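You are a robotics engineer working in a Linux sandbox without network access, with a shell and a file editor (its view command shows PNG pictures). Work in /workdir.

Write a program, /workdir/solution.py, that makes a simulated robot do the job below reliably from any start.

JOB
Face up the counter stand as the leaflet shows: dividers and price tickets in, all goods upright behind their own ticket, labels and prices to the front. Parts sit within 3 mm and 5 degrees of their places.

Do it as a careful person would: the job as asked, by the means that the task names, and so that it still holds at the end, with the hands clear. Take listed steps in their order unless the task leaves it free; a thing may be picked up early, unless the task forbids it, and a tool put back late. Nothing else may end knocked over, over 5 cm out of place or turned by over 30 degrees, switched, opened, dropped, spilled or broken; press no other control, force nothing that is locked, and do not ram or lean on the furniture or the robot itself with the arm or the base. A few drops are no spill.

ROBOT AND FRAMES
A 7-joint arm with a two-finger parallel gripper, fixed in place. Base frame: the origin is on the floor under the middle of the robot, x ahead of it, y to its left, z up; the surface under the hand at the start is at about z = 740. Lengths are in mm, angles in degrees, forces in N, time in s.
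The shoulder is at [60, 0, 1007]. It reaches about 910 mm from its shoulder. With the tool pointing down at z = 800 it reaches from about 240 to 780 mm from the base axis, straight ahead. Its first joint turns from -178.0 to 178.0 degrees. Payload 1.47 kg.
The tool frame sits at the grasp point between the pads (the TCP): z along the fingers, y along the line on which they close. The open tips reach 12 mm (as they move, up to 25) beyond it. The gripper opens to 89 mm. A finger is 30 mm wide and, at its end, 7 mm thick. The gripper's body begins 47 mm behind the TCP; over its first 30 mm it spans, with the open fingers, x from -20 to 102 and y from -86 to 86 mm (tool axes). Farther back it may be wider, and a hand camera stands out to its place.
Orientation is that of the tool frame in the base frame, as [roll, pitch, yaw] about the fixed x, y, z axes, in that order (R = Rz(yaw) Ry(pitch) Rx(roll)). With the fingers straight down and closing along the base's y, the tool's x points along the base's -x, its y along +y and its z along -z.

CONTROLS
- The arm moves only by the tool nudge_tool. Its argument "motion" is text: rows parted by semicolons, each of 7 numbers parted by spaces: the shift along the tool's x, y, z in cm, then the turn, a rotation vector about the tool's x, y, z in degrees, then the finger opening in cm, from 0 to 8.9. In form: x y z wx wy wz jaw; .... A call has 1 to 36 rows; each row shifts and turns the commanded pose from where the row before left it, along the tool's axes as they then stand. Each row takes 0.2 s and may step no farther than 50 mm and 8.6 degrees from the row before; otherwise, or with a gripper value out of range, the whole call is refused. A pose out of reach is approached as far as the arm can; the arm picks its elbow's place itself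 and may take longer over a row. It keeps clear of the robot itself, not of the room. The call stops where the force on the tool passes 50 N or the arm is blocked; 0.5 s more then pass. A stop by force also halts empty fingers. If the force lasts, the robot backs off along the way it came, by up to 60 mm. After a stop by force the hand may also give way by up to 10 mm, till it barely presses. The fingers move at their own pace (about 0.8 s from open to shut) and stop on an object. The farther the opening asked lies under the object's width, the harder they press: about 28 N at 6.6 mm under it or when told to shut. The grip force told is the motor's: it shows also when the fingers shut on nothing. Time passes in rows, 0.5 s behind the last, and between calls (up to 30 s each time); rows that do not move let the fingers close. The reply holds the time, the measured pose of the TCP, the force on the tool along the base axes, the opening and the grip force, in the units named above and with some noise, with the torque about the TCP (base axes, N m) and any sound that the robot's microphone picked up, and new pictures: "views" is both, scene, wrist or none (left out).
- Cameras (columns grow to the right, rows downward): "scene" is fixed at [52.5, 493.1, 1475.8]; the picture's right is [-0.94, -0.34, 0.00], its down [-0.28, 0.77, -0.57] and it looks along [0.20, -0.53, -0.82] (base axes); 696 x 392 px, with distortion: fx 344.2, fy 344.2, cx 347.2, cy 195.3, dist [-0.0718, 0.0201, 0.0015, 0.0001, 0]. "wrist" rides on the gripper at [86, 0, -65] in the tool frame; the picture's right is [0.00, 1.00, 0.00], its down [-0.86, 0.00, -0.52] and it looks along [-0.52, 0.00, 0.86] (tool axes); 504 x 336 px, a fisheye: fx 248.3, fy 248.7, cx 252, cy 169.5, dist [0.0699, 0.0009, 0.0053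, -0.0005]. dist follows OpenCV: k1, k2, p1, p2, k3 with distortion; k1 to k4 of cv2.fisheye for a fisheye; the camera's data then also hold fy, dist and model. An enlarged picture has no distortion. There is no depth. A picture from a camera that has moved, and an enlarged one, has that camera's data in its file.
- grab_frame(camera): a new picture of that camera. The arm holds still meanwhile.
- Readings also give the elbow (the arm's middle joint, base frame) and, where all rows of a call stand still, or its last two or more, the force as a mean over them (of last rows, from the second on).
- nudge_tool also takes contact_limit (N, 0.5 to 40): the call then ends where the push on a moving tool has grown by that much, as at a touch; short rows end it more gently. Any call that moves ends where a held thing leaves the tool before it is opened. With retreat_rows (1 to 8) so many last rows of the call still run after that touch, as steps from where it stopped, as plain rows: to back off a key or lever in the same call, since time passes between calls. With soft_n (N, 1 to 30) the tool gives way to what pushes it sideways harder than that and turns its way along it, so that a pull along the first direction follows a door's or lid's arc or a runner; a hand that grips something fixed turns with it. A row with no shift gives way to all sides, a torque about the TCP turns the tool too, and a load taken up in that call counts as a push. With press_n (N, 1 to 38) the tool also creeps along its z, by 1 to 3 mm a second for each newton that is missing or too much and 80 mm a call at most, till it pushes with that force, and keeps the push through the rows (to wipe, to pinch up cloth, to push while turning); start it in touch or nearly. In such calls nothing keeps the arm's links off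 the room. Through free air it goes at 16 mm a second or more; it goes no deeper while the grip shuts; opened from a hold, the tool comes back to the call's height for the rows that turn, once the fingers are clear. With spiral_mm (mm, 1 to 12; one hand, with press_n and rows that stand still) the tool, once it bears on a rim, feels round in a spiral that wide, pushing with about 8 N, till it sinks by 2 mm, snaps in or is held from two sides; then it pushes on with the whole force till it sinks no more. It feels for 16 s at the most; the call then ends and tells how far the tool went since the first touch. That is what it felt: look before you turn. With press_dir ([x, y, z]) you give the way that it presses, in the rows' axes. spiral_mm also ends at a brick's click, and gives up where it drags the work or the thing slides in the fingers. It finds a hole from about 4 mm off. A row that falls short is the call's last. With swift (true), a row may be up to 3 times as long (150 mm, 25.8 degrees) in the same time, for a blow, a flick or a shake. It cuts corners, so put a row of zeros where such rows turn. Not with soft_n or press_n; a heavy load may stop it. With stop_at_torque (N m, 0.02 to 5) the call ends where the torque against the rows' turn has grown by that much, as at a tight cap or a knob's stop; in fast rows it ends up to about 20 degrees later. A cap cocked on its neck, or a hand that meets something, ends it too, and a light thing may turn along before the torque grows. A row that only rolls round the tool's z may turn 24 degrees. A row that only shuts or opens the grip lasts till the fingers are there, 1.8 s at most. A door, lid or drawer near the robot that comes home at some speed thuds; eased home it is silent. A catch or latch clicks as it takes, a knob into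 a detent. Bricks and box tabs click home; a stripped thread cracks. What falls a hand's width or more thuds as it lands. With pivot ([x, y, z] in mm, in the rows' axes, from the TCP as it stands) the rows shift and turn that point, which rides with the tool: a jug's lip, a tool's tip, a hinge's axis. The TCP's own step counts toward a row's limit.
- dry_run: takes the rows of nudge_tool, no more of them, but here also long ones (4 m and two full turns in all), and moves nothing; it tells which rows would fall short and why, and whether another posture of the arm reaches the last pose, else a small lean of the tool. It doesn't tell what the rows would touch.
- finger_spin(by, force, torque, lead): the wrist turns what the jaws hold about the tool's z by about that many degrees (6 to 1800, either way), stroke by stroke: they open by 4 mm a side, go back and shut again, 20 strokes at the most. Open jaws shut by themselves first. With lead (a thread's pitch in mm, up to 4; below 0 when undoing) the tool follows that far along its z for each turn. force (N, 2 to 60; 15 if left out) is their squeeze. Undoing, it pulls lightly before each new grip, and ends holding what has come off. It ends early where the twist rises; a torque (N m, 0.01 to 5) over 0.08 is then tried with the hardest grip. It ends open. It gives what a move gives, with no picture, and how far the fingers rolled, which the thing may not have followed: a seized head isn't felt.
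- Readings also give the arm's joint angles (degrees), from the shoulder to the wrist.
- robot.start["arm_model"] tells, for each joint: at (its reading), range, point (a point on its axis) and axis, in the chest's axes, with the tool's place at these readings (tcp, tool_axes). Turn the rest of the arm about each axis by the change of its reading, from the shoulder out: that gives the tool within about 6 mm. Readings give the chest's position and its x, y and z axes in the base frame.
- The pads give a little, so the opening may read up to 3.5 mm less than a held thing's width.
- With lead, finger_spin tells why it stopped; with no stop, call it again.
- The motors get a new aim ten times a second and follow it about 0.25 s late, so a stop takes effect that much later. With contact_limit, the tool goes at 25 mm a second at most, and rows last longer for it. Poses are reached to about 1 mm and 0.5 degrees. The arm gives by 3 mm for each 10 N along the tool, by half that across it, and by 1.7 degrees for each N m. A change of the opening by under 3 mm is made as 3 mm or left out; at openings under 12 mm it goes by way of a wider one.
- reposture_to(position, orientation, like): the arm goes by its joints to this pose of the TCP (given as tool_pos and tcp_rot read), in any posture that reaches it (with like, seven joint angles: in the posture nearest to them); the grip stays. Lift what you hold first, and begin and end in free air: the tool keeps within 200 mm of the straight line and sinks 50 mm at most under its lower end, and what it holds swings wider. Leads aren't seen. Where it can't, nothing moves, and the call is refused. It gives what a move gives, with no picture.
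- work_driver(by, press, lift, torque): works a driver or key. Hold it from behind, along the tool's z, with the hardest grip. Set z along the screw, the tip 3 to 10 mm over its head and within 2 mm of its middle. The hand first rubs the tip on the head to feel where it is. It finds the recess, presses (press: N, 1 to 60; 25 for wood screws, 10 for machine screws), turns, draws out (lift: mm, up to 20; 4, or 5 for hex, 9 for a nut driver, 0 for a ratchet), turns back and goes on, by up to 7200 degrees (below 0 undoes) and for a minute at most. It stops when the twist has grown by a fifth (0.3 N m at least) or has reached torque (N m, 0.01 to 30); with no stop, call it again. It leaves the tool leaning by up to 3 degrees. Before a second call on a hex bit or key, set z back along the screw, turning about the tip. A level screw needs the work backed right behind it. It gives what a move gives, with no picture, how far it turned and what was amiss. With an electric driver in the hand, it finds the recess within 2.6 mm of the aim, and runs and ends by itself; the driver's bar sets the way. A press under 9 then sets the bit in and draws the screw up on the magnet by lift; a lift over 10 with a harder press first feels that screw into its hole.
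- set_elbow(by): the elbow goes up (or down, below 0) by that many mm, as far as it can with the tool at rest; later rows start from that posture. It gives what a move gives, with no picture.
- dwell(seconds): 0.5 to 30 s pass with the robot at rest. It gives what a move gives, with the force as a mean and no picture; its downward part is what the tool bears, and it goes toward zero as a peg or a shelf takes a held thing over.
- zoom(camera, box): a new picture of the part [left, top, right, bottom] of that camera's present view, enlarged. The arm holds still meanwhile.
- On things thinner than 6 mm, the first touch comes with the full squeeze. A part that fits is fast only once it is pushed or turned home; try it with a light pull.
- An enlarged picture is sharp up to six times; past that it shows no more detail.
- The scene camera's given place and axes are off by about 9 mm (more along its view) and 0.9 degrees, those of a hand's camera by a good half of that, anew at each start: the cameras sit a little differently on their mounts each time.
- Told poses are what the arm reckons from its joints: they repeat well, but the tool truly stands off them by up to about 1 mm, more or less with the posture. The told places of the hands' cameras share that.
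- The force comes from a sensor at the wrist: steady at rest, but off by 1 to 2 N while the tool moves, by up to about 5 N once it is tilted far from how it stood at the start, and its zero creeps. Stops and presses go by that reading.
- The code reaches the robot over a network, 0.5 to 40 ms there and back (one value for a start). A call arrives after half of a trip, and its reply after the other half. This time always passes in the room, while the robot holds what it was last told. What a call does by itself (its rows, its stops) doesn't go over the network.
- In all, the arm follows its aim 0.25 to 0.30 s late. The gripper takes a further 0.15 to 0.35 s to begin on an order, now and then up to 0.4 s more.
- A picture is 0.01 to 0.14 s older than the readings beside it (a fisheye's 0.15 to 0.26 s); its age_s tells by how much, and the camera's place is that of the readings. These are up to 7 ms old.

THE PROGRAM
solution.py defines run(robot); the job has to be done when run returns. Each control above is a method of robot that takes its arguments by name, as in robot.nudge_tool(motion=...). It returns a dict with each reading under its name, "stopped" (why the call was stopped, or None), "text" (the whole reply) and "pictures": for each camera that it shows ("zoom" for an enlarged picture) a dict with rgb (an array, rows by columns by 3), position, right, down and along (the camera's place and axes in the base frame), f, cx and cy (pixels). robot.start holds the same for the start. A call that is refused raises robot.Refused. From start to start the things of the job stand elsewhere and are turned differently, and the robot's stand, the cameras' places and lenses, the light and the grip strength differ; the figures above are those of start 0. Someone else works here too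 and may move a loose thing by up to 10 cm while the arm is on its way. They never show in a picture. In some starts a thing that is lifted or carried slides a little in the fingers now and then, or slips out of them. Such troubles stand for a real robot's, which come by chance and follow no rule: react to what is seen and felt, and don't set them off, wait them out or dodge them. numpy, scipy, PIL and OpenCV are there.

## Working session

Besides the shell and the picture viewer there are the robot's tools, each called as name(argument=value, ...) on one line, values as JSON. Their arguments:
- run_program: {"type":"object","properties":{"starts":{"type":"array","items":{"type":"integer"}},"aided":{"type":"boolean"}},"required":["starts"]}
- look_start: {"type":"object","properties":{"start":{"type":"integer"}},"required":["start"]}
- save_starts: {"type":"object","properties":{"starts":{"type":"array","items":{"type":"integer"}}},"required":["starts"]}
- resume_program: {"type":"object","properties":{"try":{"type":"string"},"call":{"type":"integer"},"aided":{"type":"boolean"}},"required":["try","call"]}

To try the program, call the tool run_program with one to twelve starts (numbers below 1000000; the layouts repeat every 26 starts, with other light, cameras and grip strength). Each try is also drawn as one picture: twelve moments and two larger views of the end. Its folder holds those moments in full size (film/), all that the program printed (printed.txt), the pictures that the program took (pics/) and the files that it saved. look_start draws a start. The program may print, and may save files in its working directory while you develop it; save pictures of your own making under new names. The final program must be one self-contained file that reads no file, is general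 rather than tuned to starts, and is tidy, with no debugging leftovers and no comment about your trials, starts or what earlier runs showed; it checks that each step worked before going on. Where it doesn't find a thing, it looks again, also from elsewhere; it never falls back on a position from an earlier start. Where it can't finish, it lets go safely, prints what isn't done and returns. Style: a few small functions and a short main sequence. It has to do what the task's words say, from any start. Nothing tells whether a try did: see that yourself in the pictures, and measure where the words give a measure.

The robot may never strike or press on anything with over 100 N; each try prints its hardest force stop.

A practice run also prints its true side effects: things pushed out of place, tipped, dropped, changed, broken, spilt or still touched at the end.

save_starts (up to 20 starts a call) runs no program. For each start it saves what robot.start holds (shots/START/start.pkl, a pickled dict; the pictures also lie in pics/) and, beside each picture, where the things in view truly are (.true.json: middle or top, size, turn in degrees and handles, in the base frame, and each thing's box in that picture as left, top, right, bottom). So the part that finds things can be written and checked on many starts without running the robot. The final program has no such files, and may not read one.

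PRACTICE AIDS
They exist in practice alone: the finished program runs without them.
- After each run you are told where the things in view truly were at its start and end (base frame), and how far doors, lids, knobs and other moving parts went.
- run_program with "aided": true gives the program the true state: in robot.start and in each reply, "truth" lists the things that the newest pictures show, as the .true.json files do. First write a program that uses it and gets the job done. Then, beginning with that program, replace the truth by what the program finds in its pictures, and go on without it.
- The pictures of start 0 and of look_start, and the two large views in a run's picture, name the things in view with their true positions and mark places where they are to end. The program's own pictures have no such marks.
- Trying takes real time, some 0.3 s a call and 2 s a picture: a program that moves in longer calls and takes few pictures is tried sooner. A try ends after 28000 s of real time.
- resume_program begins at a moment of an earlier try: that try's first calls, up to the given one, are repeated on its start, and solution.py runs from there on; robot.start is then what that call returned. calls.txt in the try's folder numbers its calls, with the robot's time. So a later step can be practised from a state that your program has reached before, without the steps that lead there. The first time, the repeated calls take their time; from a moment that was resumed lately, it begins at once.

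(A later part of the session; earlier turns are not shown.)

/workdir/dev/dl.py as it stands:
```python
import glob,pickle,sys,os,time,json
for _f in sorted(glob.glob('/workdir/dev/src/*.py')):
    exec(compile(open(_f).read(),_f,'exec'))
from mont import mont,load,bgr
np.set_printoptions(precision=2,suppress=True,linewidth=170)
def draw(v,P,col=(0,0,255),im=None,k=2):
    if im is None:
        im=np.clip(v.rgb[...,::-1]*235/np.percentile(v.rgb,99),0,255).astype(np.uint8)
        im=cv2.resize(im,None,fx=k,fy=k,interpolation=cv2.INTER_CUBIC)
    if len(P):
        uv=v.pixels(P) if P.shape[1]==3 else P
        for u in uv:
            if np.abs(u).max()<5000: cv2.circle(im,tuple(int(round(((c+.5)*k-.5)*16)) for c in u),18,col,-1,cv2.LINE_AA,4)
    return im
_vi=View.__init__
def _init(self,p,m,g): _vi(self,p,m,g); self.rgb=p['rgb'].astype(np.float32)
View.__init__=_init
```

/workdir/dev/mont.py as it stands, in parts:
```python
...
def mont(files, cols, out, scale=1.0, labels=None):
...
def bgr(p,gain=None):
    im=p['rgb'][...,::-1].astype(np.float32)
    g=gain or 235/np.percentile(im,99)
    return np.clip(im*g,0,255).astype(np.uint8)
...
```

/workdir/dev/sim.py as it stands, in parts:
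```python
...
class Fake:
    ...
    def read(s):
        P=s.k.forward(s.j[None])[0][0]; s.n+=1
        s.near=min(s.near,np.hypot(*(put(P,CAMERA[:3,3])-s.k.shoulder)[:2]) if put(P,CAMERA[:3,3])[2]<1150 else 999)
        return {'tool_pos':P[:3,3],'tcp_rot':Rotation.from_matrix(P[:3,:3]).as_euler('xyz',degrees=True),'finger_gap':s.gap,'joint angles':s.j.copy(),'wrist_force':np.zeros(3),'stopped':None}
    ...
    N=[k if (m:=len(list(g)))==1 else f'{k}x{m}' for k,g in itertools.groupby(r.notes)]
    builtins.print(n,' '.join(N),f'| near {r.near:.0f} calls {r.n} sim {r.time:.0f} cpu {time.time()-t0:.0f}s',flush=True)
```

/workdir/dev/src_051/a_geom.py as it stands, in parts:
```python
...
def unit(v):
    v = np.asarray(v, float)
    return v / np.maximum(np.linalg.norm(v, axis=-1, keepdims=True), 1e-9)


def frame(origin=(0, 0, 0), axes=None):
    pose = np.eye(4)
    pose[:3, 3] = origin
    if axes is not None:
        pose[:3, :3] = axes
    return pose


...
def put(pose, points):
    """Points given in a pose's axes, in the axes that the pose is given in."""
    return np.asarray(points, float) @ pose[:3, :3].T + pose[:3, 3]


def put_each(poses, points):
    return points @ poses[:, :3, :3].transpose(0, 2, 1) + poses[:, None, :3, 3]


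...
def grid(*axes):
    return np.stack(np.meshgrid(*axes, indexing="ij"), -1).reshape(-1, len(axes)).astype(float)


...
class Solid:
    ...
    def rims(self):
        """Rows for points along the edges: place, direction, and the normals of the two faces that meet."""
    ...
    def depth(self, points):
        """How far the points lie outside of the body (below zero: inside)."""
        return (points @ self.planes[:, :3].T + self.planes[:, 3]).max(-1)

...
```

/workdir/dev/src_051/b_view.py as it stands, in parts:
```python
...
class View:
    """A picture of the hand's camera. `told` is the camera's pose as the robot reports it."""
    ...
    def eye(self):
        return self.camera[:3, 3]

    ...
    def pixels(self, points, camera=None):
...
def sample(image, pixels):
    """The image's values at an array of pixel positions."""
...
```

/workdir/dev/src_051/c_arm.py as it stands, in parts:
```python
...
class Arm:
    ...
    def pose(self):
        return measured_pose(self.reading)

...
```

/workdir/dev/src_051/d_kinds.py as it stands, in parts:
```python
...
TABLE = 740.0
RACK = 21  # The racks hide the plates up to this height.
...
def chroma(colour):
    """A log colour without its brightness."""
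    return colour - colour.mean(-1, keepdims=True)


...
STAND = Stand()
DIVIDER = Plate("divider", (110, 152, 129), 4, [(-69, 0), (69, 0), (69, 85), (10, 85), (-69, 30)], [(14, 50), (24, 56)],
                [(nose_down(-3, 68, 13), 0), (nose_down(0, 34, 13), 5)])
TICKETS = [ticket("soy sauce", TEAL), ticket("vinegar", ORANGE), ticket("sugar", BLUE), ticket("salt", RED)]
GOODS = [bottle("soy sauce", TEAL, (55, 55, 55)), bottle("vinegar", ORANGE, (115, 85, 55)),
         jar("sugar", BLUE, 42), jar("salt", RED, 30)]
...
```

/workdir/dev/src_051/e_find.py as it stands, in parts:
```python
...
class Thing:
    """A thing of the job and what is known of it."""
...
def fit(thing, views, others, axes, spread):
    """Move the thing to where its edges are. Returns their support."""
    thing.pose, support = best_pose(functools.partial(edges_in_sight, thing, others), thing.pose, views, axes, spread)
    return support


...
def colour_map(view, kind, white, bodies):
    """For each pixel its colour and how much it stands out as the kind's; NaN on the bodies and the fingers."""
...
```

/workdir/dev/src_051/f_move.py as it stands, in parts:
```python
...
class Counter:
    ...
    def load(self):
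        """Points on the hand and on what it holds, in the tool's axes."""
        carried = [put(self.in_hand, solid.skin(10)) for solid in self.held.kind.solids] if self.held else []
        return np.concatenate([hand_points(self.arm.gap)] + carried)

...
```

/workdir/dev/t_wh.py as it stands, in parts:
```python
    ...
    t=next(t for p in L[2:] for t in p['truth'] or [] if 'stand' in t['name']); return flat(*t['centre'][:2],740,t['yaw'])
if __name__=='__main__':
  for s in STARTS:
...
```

run_program(starts=[260,261,265,266,267], aided=true)

```text
start 260: the program ran to its end; ended at 572 s after 369 calls; force stops 0; side effects: none; picture: runs/052_start260/film.png
truly, at the start (base frame, mm): counter stand middle [510.0, 126.0, 802.0], turned -88.0 degrees; lane divider middle [291.0, 218.0, 787.0], turned 4.0 degrees; lane divider middle [327.0, 221.0, 787.0], turned 4.0 degrees; lane divider middle [363.0, 224.0, 787.0], turned 4.0 degrees; soy sauce price ticket middle [372.0, 32.0, 764.0], turned -86.0 degrees; small soy sauce bottle middle [370.0, 450.0, 767.0], turned 0.0 degrees; small soy sauce bottle middle [470.0, -175.0, 819.0], turned 80.0 degrees; vinegar price ticket middle [306.0, 101.0, 764.0], turned -86.0 degrees; small vinegar bottle middle [470.0, 455.0, 819.0], turned -165.0 degrees; small vinegar bottle middle [370.0, -170.0, 767.0], turned -180.0 degrees; sugar price ticket middle [312.0, 27.0, 764.0], turned -86.0 degrees; small sugar jar middle [470.0, 371.0, 795.0], turned -30.0 degrees; small sugar jar middle [470.0, -91.0, 795.0], turned 130.0 degrees; salt price ticket middle [366.0, 106.0, 764.0], turned -86.0 degrees; small salt jar middle [470.0, 539.0, 795.0], turned 40.0 degrees; small salt jar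 middle [496.0, -262.0, 795.0], turned -86.0 degrees
truly, at the end (base frame, mm): counter stand middle [510.0, 126.0, 802.0], turned -88.0 degrees; lane divider middle [294.0, 218.0, 787.0], turned 6.0 degrees; lane divider middle [415.0, 180.0, 767.0], turned 167.0 degrees; lane divider middle [431.0, 148.0, 764.0], turned 2.0 degrees; soy sauce price ticket middle [385.0, 176.0, 766.0], turned -87.0 degrees; small soy sauce bottle middle [370.0, 450.0, 767.0], turned 0.0 degrees; small soy sauce bottle middle [470.0, -175.0, 819.0], turned 80.0 degrees; vinegar price ticket middle [313.0, 102.0, 764.0], turned -84.0 degrees; small vinegar bottle middle [470.0, 455.0, 819.0], turned -165.0 degrees; small vinegar bottle middle [370.0, -170.0, 767.0], turned -180.0 degrees; sugar price ticket middle [391.0, 56.0, 757.0], turned -82.0 degrees; small sugar jar middle [470.0, 371.0, 795.0], turned -30.0 degrees; small sugar jar middle [470.0, -91.0, 795.0], turned 130.0 degrees; salt price ticket middle [420.0, 46.0, 759.0], turned -87.0 degrees; small salt jar middle [470.0, 539.0, 795.0], turned 40.0 degrees; small salt jar middle [496.0, -262.0, 795.0], turned -86.0 degrees
divider 1 0.4 [434.0, 149.0, 766.0] -178.0 90
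divider 2 0.5 [415.0, 181.0, 767.0] 168.0 96
soy sauce ticket 0.4 [383.0, 175.0, 766.0] -89.0 101
vinegar ticket 0.2 [307.0, 102.0, 764.0] -86.0 0
sugar ticket 0.3 [385.0, 55.0, 757.0] -84.0 90
salt ticket 0.3 [420.0, 46.0, 759.0] -87.0 0

start 261: the program ran to its end; ended at 517 s after 340 calls; force stops 0; side effects: none; picture: runs/052_start261/film.png
truly, at the start (base frame, mm): counter stand middle [340.0, 484.0, 802.0], turned -53.0 degrees; lane divider middle [123.0, 368.0, 787.0], turned 47.0 degrees; lane divider middle [148.0, 394.0, 787.0], turned 47.0 degrees; lane divider middle [173.0, 420.0, 787.0], turned 47.0 degrees; soy sauce price ticket middle [308.0, 284.0, 764.0], turned -43.0 degrees; small soy sauce bottle middle [14.0, 580.0, 767.0], turned 45.0 degrees; small soy sauce bottle middle [527.0, 209.0, 819.0], turned 125.0 degrees; vinegar price ticket middle [213.0, 291.0, 764.0], turned -43.0 degrees; small vinegar bottle middle [81.0, 654.0, 819.0], turned -120.0 degrees; small vinegar bottle middle [453.0, 141.0, 767.0], turned -135.0 degrees; sugar price ticket middle [267.0, 240.0, 764.0], turned -43.0 degrees; small sugar jar middle [126.0, 590.0, 795.0], turned 91.0 degrees; small sugar jar middle [467.0, 268.0, 795.0], turned 175.0 degrees; salt price ticket middle [254.0, 335.0, 764.0], turned -43.0 degrees; small salt jar middle [22.0, 713.0, 795.0], turned 85.0 degrees; small salt jar middle [586.0, 149.0, 795.0], turned -100.0 degrees
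truly, at the end (base frame, mm): counter stand middle [340.0, 484.0, 802.0], turned -53.0 degrees; lane divider middle [124.0, 368.0, 787.0], turned 47.0 degrees; lane divider middle [230.0, 439.0, 751.0], turned -129.0 degrees; lane divider middle [172.0, 421.0, 787.0], turned 47.0 degrees; soy sauce price ticket middle [312.0, 286.0, 764.0], turned -43.0 degrees; small soy sauce bottle middle [14.0, 580.0, 767.0], turned 45.0 degrees; small soy sauce bottle middle [527.0, 209.0, 819.0], turned 125.0 degrees; vinegar price ticket middle [380.0, 295.0, 741.0], turned -75.0 degrees; small vinegar bottle middle [81.0, 654.0, 819.0], turned -120.0 degrees; small vinegar bottle middle [453.0, 141.0, 767.0], turned -135.0 degrees; sugar price ticket middle [298.0, 398.0, 759.0], turned -53.0 degrees; small sugar jar middle [126.0, 590.0, 795.0], turned 91.0 degrees; small sugar jar middle [467.0, 268.0, 795.0], turned 175.0 degrees; salt price ticket middle [253.0, 333.0, 764.0], turned -43.0 degrees; small salt jar middle [22.0, 713.0, 795.0], turned 85.0 degrees; small salt jar middle [586.0, 149.0, 795.0], turned -100.0 degrees
divider 1 0.1 [173.0, 420.0, 787.0] 47.0 0
divider 2 0.5 [230.0, 439.0, 751.0] -129.0 104
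soy sauce ticket 0.2 [312.0, 286.0, 764.0] -43.0 12
vinegar ticket 0.7 [380.0, 295.0, 741.0] -75.0 90
sugar ticket 0.7 [298.0, 398.0, 759.0] -53.0 0
salt ticket the salt ticket is not seen under the hand

start 265: the program ran to its end; ended at 388 s after 264 calls; force stops 0; side effects: none; picture: runs/052_start265/film.png
truly, at the start (base frame, mm): counter stand middle [312.0, 484.0, 802.0], turned -40.0 degrees; lane divider middle [97.0, 404.0, 787.0], turned 47.0 degrees; lane divider middle [122.0, 431.0, 787.0], turned 47.0 degrees; lane divider middle [146.0, 457.0, 787.0], turned 47.0 degrees; soy sauce price ticket middle [283.0, 323.0, 764.0], turned -43.0 degrees; small soy sauce bottle middle [-21.0, 615.0, 767.0], turned 45.0 degrees; small soy sauce bottle middle [491.0, 244.0, 819.0], turned 125.0 degrees; vinegar price ticket middle [188.0, 329.0, 764.0], turned -43.0 degrees; small vinegar bottle middle [46.0, 689.0, 819.0], turned -120.0 degrees; small vinegar bottle middle [417.0, 177.0, 767.0], turned -135.0 degrees; sugar price ticket middle [243.0, 279.0, 764.0], turned -43.0 degrees; small sugar jar middle [105.0, 630.0, 795.0], turned 15.0 degrees; small sugar jar middle [432.0, 303.0, 795.0], turned 175.0 degrees; salt price ticket middle [229.0, 373.0, 764.0], turned -43.0 degrees; small salt jar middle [-13.0, 749.0, 795.0], turned 85.0 degrees; small salt jar middle [551.0, 185.0, 795.0], turned -100.0 degrees
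truly, at the end (base frame, mm): counter stand middle [312.0, 484.0, 802.0], turned -40.0 degrees; lane divider middle [99.0, 404.0, 787.0], turned 49.0 degrees; lane divider middle [194.0, 366.0, 772.0], turned 49.0 degrees; lane divider middle [147.0, 458.0, 787.0], turned 49.0 degrees; soy sauce price ticket middle [185.0, 443.0, 780.0], turned 143.0 degrees; small soy sauce bottle middle [-21.0, 615.0, 767.0], turned 45.0 degrees; small soy sauce bottle middle [491.0, 244.0, 819.0], turned 125.0 degrees; vinegar price ticket middle [190.0, 329.0, 764.0], turned -41.0 degrees; small vinegar bottle middle [46.0, 689.0, 819.0], turned -120.0 degrees; small vinegar bottle middle [417.0, 177.0, 767.0], turned -135.0 degrees; sugar price ticket middle [250.0, 285.0, 764.0], turned -41.0 degrees; small sugar jar middle [105.0, 630.0, 795.0], turned 15.0 degrees; small sugar jar middle [432.0, 303.0, 795.0], turned 175.0 degrees; salt price ticket middle [234.0, 379.0, 764.0], turned -41.0 degrees; small salt jar middle [-13.0, 749.0, 795.0], turned 85.0 degrees; small salt jar middle [551.0, 185.0, 795.0], turned -100.0 degrees
divider 1 0.0 [147.0, 456.0, 787.0] 47.0 0
divider 2 0.9 [190.0, 364.0, 772.0] 48.0 105
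soy sauce ticket 0.4 [185.0, 443.0, 780.0] 143.0 180
vinegar ticket the vinegar ticket is not where it was
sugar ticket the sugar ticket is not where it was
salt ticket the salt ticket is not where it was

start 266: the program ran to its end; ended at 588 s after 393 calls; force stops 0; side effects: none; picture: runs/052_start266/film.png
truly, at the start (base frame, mm): counter stand middle [442.0, 511.0, 802.0], turned -26.0 degrees; lane divider middle [233.0, 395.0, 787.0], turned 45.0 degrees; lane divider middle [258.0, 421.0, 787.0], turned 45.0 degrees; lane divider middle [284.0, 446.0, 787.0], turned 45.0 degrees; soy sauce price ticket middle [415.0, 306.0, 764.0], turned -45.0 degrees; small soy sauce bottle middle [120.0, 615.0, 767.0], turned 45.0 degrees; small soy sauce bottle middle [633.0, 244.0, 819.0], turned 125.0 degrees; vinegar price ticket middle [320.0, 316.0, 764.0], turned -45.0 degrees; small vinegar bottle middle [187.0, 689.0, 819.0], turned -120.0 degrees; small vinegar bottle middle [559.0, 177.0, 767.0], turned -135.0 degrees; sugar price ticket middle [373.0, 264.0, 764.0], turned -45.0 degrees; small sugar jar middle [247.0, 630.0, 795.0], turned 15.0 degrees; small sugar jar middle [573.0, 303.0, 795.0], turned 175.0 degrees; salt price ticket middle [363.0, 358.0, 764.0], turned -45.0 degrees; small salt jar middle [128.0, 749.0, 795.0], turned 85.0 degrees; small salt jar middle [692.0, 185.0, 795.0], turned -100.0 degrees
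truly, at the end (base frame, mm): counter stand middle [442.0, 511.0, 802.0], turned -26.0 degrees; lane divider middle [233.0, 395.0, 787.0], turned 45.0 degrees; lane divider middle [357.0, 427.0, 764.0], turned -116.0 degrees; lane divider middle [283.0, 447.0, 787.0], turned 45.0 degrees; soy sauce price ticket middle [415.0, 306.0, 764.0], turned -45.0 degrees; small soy sauce bottle middle [120.0, 615.0, 767.0], turned 45.0 degrees; small soy sauce bottle middle [633.0, 244.0, 819.0], turned 125.0 degrees; vinegar price ticket middle [369.0, 389.0, 767.0], turned -46.0 degrees; small vinegar bottle middle [187.0, 689.0, 819.0], turned -120.0 degrees; small vinegar bottle middle [559.0, 177.0, 767.0], turned -135.0 degrees; sugar price ticket middle [439.0, 362.0, 741.0], turned -36.0 degrees; small sugar jar middle [247.0, 630.0, 795.0], turned 15.0 degrees; small sugar jar middle [573.0, 303.0, 795.0], turned 175.0 degrees; salt price ticket middle [525.0, 251.0, 763.0], turned -44.0 degrees; small salt jar middle [128.0, 749.0, 795.0], turned 85.0 degrees; small salt jar middle [692.0, 185.0, 795.0], turned -100.0 degrees
divider 1 0.0 [283.0, 447.0, 787.0] 45.0 0
divider 2 0.8 [355.0, 427.0, 764.0] -116.0 92
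soy sauce ticket 0.2 [415.0, 306.0, 764.0] -45.0 0
vinegar ticket 0.9 [360.0, 383.0, 778.0] -36.0 7
sugar ticket 0.7 [406.0, 345.0, 775.0] -35.0 0
salt ticket 0.3 [525.0, 251.0, 763.0] -44.0 0

start 267: the program ran to its end; ended at 380 s after 255 calls; force stops 0; side effects: fu ticket soy is still touched; picture: runs/052_start267/film.png
truly, at the start (base frame, mm): counter stand middle [384.0, 428.0, 802.0], turned -32.0 degrees; lane divider middle [162.0, 325.0, 787.0], turned 45.0 degrees; lane divider middle [187.0, 350.0, 787.0], turned 45.0 degrees; lane divider middle [213.0, 375.0, 787.0], turned 45.0 degrees; soy sauce price ticket middle [344.0, 235.0, 764.0], turned -45.0 degrees; small soy sauce bottle middle [50.0, 544.0, 767.0], turned 45.0 degrees; small soy sauce bottle middle [562.0, 173.0, 819.0], turned 125.0 degrees; vinegar price ticket middle [250.0, 245.0, 764.0], turned -45.0 degrees; small vinegar bottle middle [117.0, 619.0, 819.0], turned -120.0 degrees; small vinegar bottle middle [488.0, 106.0, 767.0], turned -135.0 degrees; sugar price ticket middle [302.0, 193.0, 764.0], turned -45.0 degrees; small sugar jar middle [176.0, 559.0, 795.0], turned 15.0 degrees; small sugar jar middle [503.0, 233.0, 795.0], turned 175.0 degrees; salt price ticket middle [292.0, 288.0, 764.0], turned -45.0 degrees; small salt jar middle [57.0, 678.0, 795.0], turned 85.0 degrees; small salt jar middle [636.0, 103.0, 795.0], turned 37.0 degrees
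truly, at the end (base frame, mm): counter stand middle [384.0, 428.0, 802.0], turned -32.0 degrees; lane divider middle [165.0, 325.0, 787.0], turned 47.0 degrees; lane divider middle [189.0, 352.0, 787.0], turned 47.0 degrees; lane divider middle [213.0, 378.0, 787.0], turned 47.0 degrees; soy sauce price ticket middle [325.0, 294.0, 775.0], turned -40.0 degrees; small soy sauce bottle middle [50.0, 544.0, 767.0], turned 45.0 degrees; small soy sauce bottle middle [562.0, 173.0, 819.0], turned 125.0 degrees; vinegar price ticket middle [258.0, 252.0, 764.0], turned -43.0 degrees; small vinegar bottle middle [117.0, 619.0, 819.0], turned -120.0 degrees; small vinegar bottle middle [488.0, 106.0, 767.0], turned -135.0 degrees; sugar price ticket middle [313.0, 202.0, 764.0], turned -43.0 degrees; small sugar jar middle [176.0, 559.0, 795.0], turned 15.0 degrees; small sugar jar middle [503.0, 233.0, 795.0], turned 175.0 degrees; salt price ticket middle [299.0, 296.0, 764.0], turned -43.0 degrees; small salt jar middle [57.0, 678.0, 795.0], turned 85.0 degrees; small salt jar middle [636.0, 103.0, 795.0], turned 37.0 degrees
divider 1 0.1 [213.0, 376.0, 787.0] 45.0 0
divider 2 0.1 [188.0, 351.0, 787.0] 46.0 0
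soy sauce ticket 0.5 [325.0, 294.0, 775.0] -40.0 0
vinegar ticket the vinegar ticket is not where it was
sugar ticket the sugar ticket is not where it was
salt ticket the fingers met something at the salt ticket
```

```bash
cd /workdir/dev && export OMP_NUM_THREADS=1 OPENBLAS_NUM_THREADS=1 && cat > t_x.py <<'E'
from dl import *
ims=[];lab=[]
for s in (260,261,265,266,267):
    L=load(52,s)
    for name,first,t,_ in L[0]['drops']:
        if name=='divider' and t['tilt']==0: continue
        ims.append(cv2.resize(bgr(L[first+3]),(300,300))); lab.append(f'{s}/{first} {t["tilt"]} {t["centre"][2]:.0f}')
mont(ims,5,'a.png',1,lab)
E
python t_x.py
```

```text
(no output)
```

View /workdir/dev/a.png

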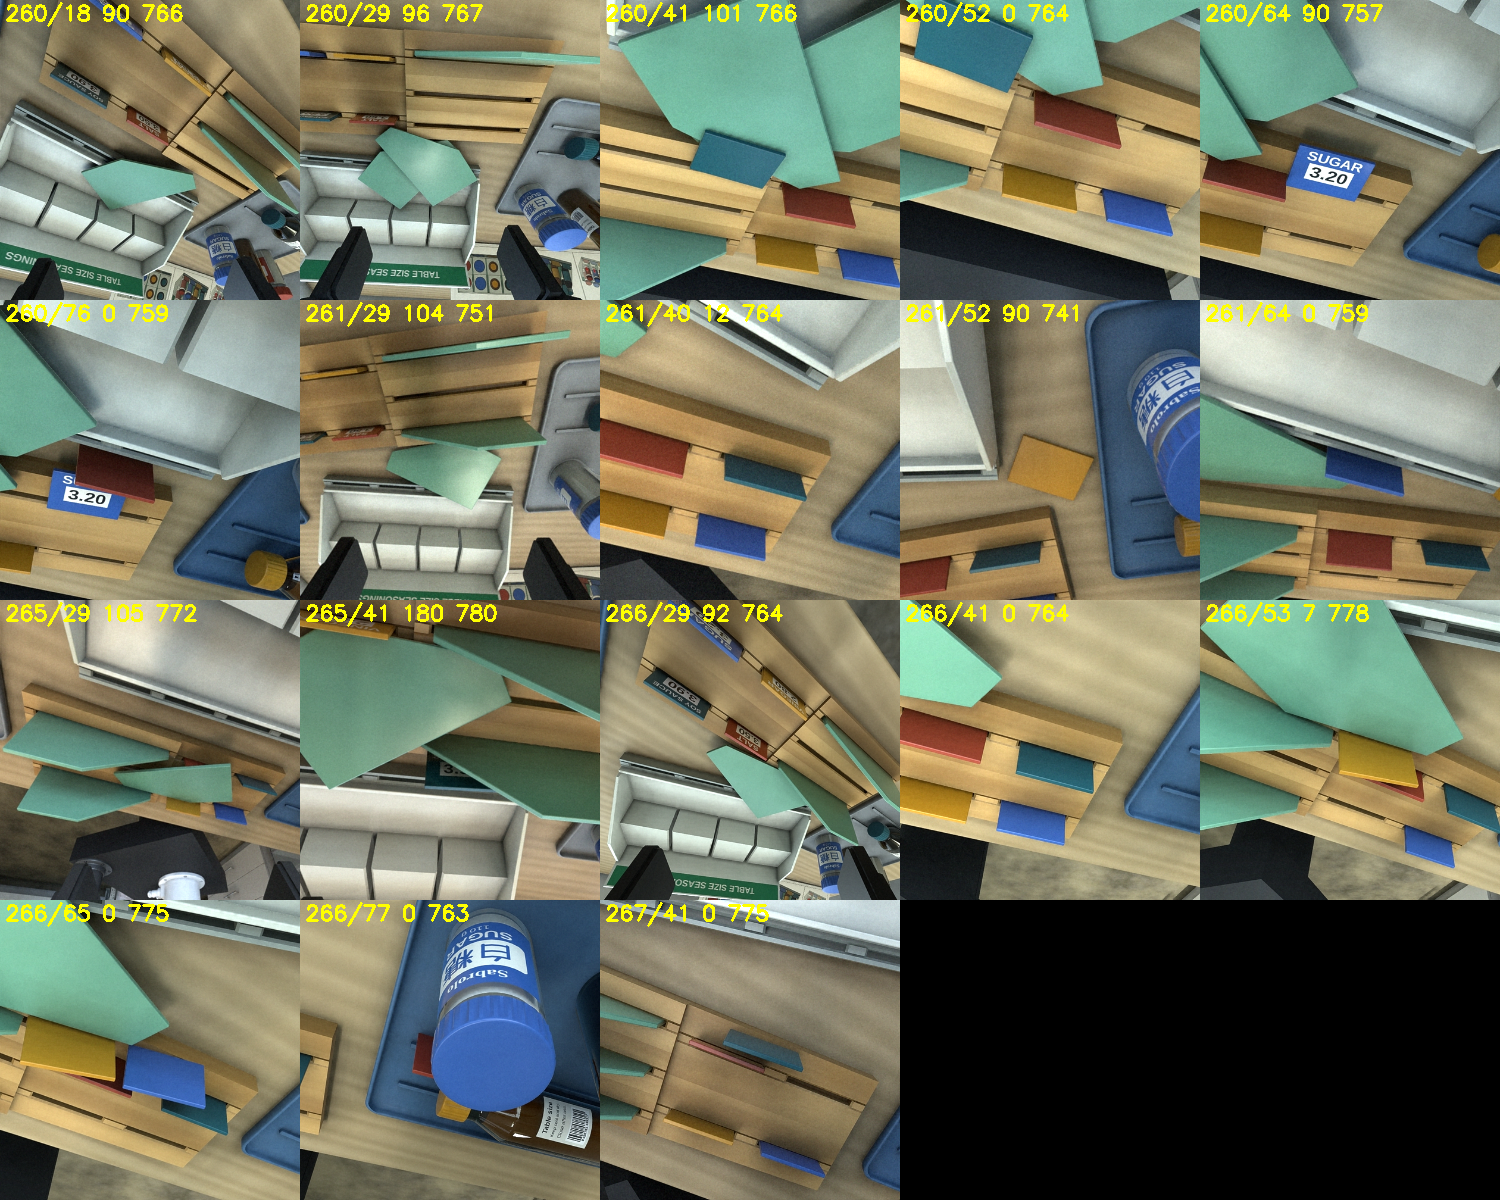

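```bash
cd /workdir/dev && export OMP_NUM_THREADS=1 OPENBLAS_NUM_THREADS=1 && cat > loc.py <<'E'
def coverage(kind, poses, maps):
    """For each pose of a plate, how much of its colour the pictures show on it, less what they show of others."""
    points, total = put_each(poses, kind.plain), 0
    heights = points[..., 2] - TABLE
    shown = (heights > RACK) | (np.abs(poses[:, 2, :1]) > 0.5)
    for view, image in maps:
        square = np.abs((unit(view.eye - points.mean(1)) * poses[:, :3, 0]).sum(1)) + 0.05
        total += square * (np.nan_to_num(sample(image, view.pixels(points))[..., 0] - 0.4) * shown).mean(1)
    return total / len(maps) + 0.02 * np.minimum(heights.min(1), 0)


def tumble(kind, middle, maps, chance):
    """A pose near a point, turned any way, at which a plate best covers its colour in the pictures."""
    turns, spots = Rotation.random(3000, random_state=chance), middle + chance.normal(0, 12, (3000, 3))
    for size in 14 * 0.7 ** np.arange(8):
        poses = np.tile(np.eye(4), (len(spots), 1, 1))
        poses[:, :3, :3], poses[:, :3, 3] = turns.as_matrix(), spots - turns.apply(kind.middle)
        order = np.argsort(-coverage(kind, poses, maps))
        kept, steps = np.repeat(order[:60], 20), chance.normal(0, size, (1200, 6))
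        turns, spots = Rotation.from_rotvec(steps[:, 3:], degrees=True) * turns[kept], spots[kept] + steps[:, :3] / 2
    return poses[order[0]]
E
cat > t_loc.py <<'E'
from dl import *
exec(open('loc.py').read())
KN={k.name:k for k in [STAND,DIVIDER]+TICKETS+GOODS}
for k in TICKETS+[DIVIDER]:
    st=4 if k.price else 9; P=grid([0],np.arange(-69+st/2,69,st) if not k.price else np.arange(-24,25,4),np.arange(st/2,85,st)); P=P[k.solids[0].depth(P)<-1.4]
    if k.price: P=P[(np.abs(P[:,1])>17)|(np.abs(P[:,2]-19)>9)]
    k.plain=P
def centre(th):
    P=np.concatenate([s.hull.points for s in th.kind.solids]); return put(th.pose,(P.min(0)+P.max(0))/2)
def cases():
    for s in (260,261,265,266,267):
        L=load(52,s)
        for name,first,t,others in L[0]['drops']:
            t2=[u for u in L[first+6]['truth'] or [] if u['name']==t['name'] and np.linalg.norm(np.subtract(u['centre'],t['centre']))<15]
            yield f'{s}/{first}',KN[name],[View(L[i],L[0]['mount'],89) for i in range(first+3,first+7)],(t2 or [t])[0],[Thing(KN[n],p) for n,p in others],L[0]['white']
    for s,k,ps in ((262,1,(73,74,75,76)),(263,0,(47,52,53,54))):
        L=load(51,s); t=next(t for t in L[ps[0]]['truth'] if TICKETS[k].name[:4] in t['name'] and 'ticket' in t['name'])
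        yield str(s),TICKETS[k],[View(L[i],L[0]['mount'],round(L[i]['gap'])) for i in ps],t,[Thing(KN[x[0]],x[1]) for x in L[ps[0]]['calls'][0]['things'] if x[0]!=TICKETS[k].name],L[0]['white']
if __name__=='__main__':
  rng=np.random.default_rng(0); ims=[]; lab=[]
  for tag,kind,V,t,known,white in cases():
    t0=time.time()
    alike = [thing.body for thing in known if unit(chroma(thing.kind.colour)) @ unit(chroma(kind.colour)) > 0.9 and thing.kind is not STAND]
    maps=[(v,colour_map(v,kind,white,alike)[...,3:]) for v in V]; mid=np.add(t['centre'],rng.normal(0,7,3)); R=[]
    for _ in range(3):
        th=Thing(kind,tumble(kind,mid,maps,rng)); cov=coverage(kind,th.pose[None],maps)[0]
        sup=fit(th,V,[k.body for k in known],frame(th.middle,th.pose[:3,:3]),(4,4,4,5,5,5)); R.append((sup,cov,th))
    print(f"{tag:7s} {kind.name[:7]:7s} tilt {t['tilt']:3d}",' | '.join(f'{c:.2f} {s:.2f} d{np.linalg.norm(centre(th)-t["centre"]):4.1f} t{np.degrees(np.arccos(th.pose[2,2])):3.0f}' for s,c,th in R),f'{time.time()-t0:.0f}s',flush=True)
    th=max(R,key=lambda r:r[0])[2]; ims.append(cv2.resize(draw(V[0],put(th.pose,kind.solids[0].rims[:,:3])),(300,300),interpolation=cv2.INTER_AREA)); lab.append(tag)
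  mont(ims,5,'a.png',1,lab)
E
python t_loc.py
```

```text
260/18  divider tilt  90 0.06 0.90 d 1.8 t 90 | 0.06 0.89 d 1.7 t 90 | 0.06 0.88 d 1.7 t 90 1s
260/29  divider tilt  96 0.05 0.53 d 3.3 t 92 | 0.05 0.39 d 2.9 t 91 | 0.06 0.81 d 1.3 t 96 1s
260/41  soy sau tilt 101 0.31 0.37 d 1.4 t 91 | 0.30 0.42 d 1.7 t 88 | 0.31 0.61 d 1.4 t 99 1s
260/52  vinegar tilt   0 0.33 0.26 d12.9 t 91 | 0.33 0.21 d11.1 t101 | 0.33 0.22 d 4.9 t 67 1s
260/64  sugar t tilt  90 0.49 0.92 d 2.0 t 90 | 0.49 0.92 d 2.0 t 90 | 0.49 0.92 d 2.0 t 90 1s
260/76  salt ti tilt   0 0.26 0.33 d 4.6 t 92 | 0.25 0.38 d 5.2 t 94 | 0.26 0.35 d 4.9 t 93 1s
261/18  divider tilt   0 0.10 0.66 d 2.7 t  3 | 0.11 0.33 d24.6 t 22 | 0.11 0.43 d 5.2 t  3 1s
261/29  divider tilt 104 0.13 0.78 d 1.1 t104 | 0.13 0.79 d 1.1 t104 | 0.13 0.79 d 1.1 t104 1s
261/40  soy sau tilt  12 0.10 0.51 d 0.4 t168 | 0.10 0.65 d 0.9 t  9 | 0.10 0.51 d 0.4 t168 1s
261/52  vinegar tilt  90 0.54 0.96 d 1.0 t 90 | 0.54 0.96 d 1.0 t 90 | 0.54 0.96 d 1.0 t 90 1s
261/64  sugar t tilt   0 0.22 0.27 d 2.5 t 76 | 0.23 0.24 d 8.2 t 99 | 0.22 0.26 d 5.9 t 70 1s
265/18  divider tilt   0 0.07 0.32 d22.6 t 18 | 0.08 0.22 d25.5 t 17 | 0.07 0.84 d 0.8 t  1 1s
265/29  divider tilt 105 0.13 0.28 d 7.5 t 96 | 0.14 0.23 d 7.9 t 93 | 0.14 0.27 d10.2 t 87 1s
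265/41  soy sau tilt 180 0.23 0.37 d 4.3 t 11 | 0.24 0.37 d 1.9 t172 | 0.24 0.32 d 2.9 t167 1s
266/18  divider tilt   0 0.12 0.39 d12.7 t  7 | 0.12 0.83 d 0.9 t  1 | 0.12 0.36 d 2.5 t  1 1s
266/29  divider tilt  92 0.13 0.19 d 7.7 t 96 | 0.13 0.20 d 7.8 t100 | 0.13 0.17 d 8.3 t 96 1s
266/41  soy sau tilt   0 0.14 0.48 d 3.8 t171 | 0.14 0.72 d 3.1 t  7 | 0.14 0.41 d 3.4 t170 1s
266/53  vinegar tilt   7 0.36 0.68 d 0.6 t  7 | 0.36 0.61 d 0.4 t175 | 0.36 0.61 d 0.5 t  6 1s
266/65  sugar t tilt   0 0.30 0.58 d 2.3 t  7 | 0.29 0.62 d 2.0 t  6 | 0.30 0.36 d 4.0 t 10 1s
266/77  salt ti tilt   0 0.16 0.37 d 5.5 t156 | 0.15 0.47 d 6.8 t 23 | 0.15 0.53 d 5.5 t 20 1s
267/18  divider tilt   0 0.13 0.61 d 1.0 t  4 | 0.13 0.40 d 2.1 t  2 | 0.13 0.66 d 0.5 t  4 1s
267/29  divider tilt   0 0.20 0.28 d38.9 t 43 | 0.20 0.30 d33.4 t 46 | 0.21 0.24 d38.9 t 48 1s
267/41  soy sau tilt   0 0.03 0.29 d18.1 t168 | 0.03 0.28 d19.5 t167 | 0.03 0.29 d15.7 t  8 1s
262     vinegar tilt  12 0.40 0.26 d19.4 t 81 | 0.40 0.22 d20.9 t 99 | 0.39 0.23 d20.3 t 99 1s
263     soy sau tilt  90 0.33 0.67 d 0.6 t 90 | 0.33 0.73 d 0.6 t 90 | 0.33 0.67 d 0.6 t 90 1s
```

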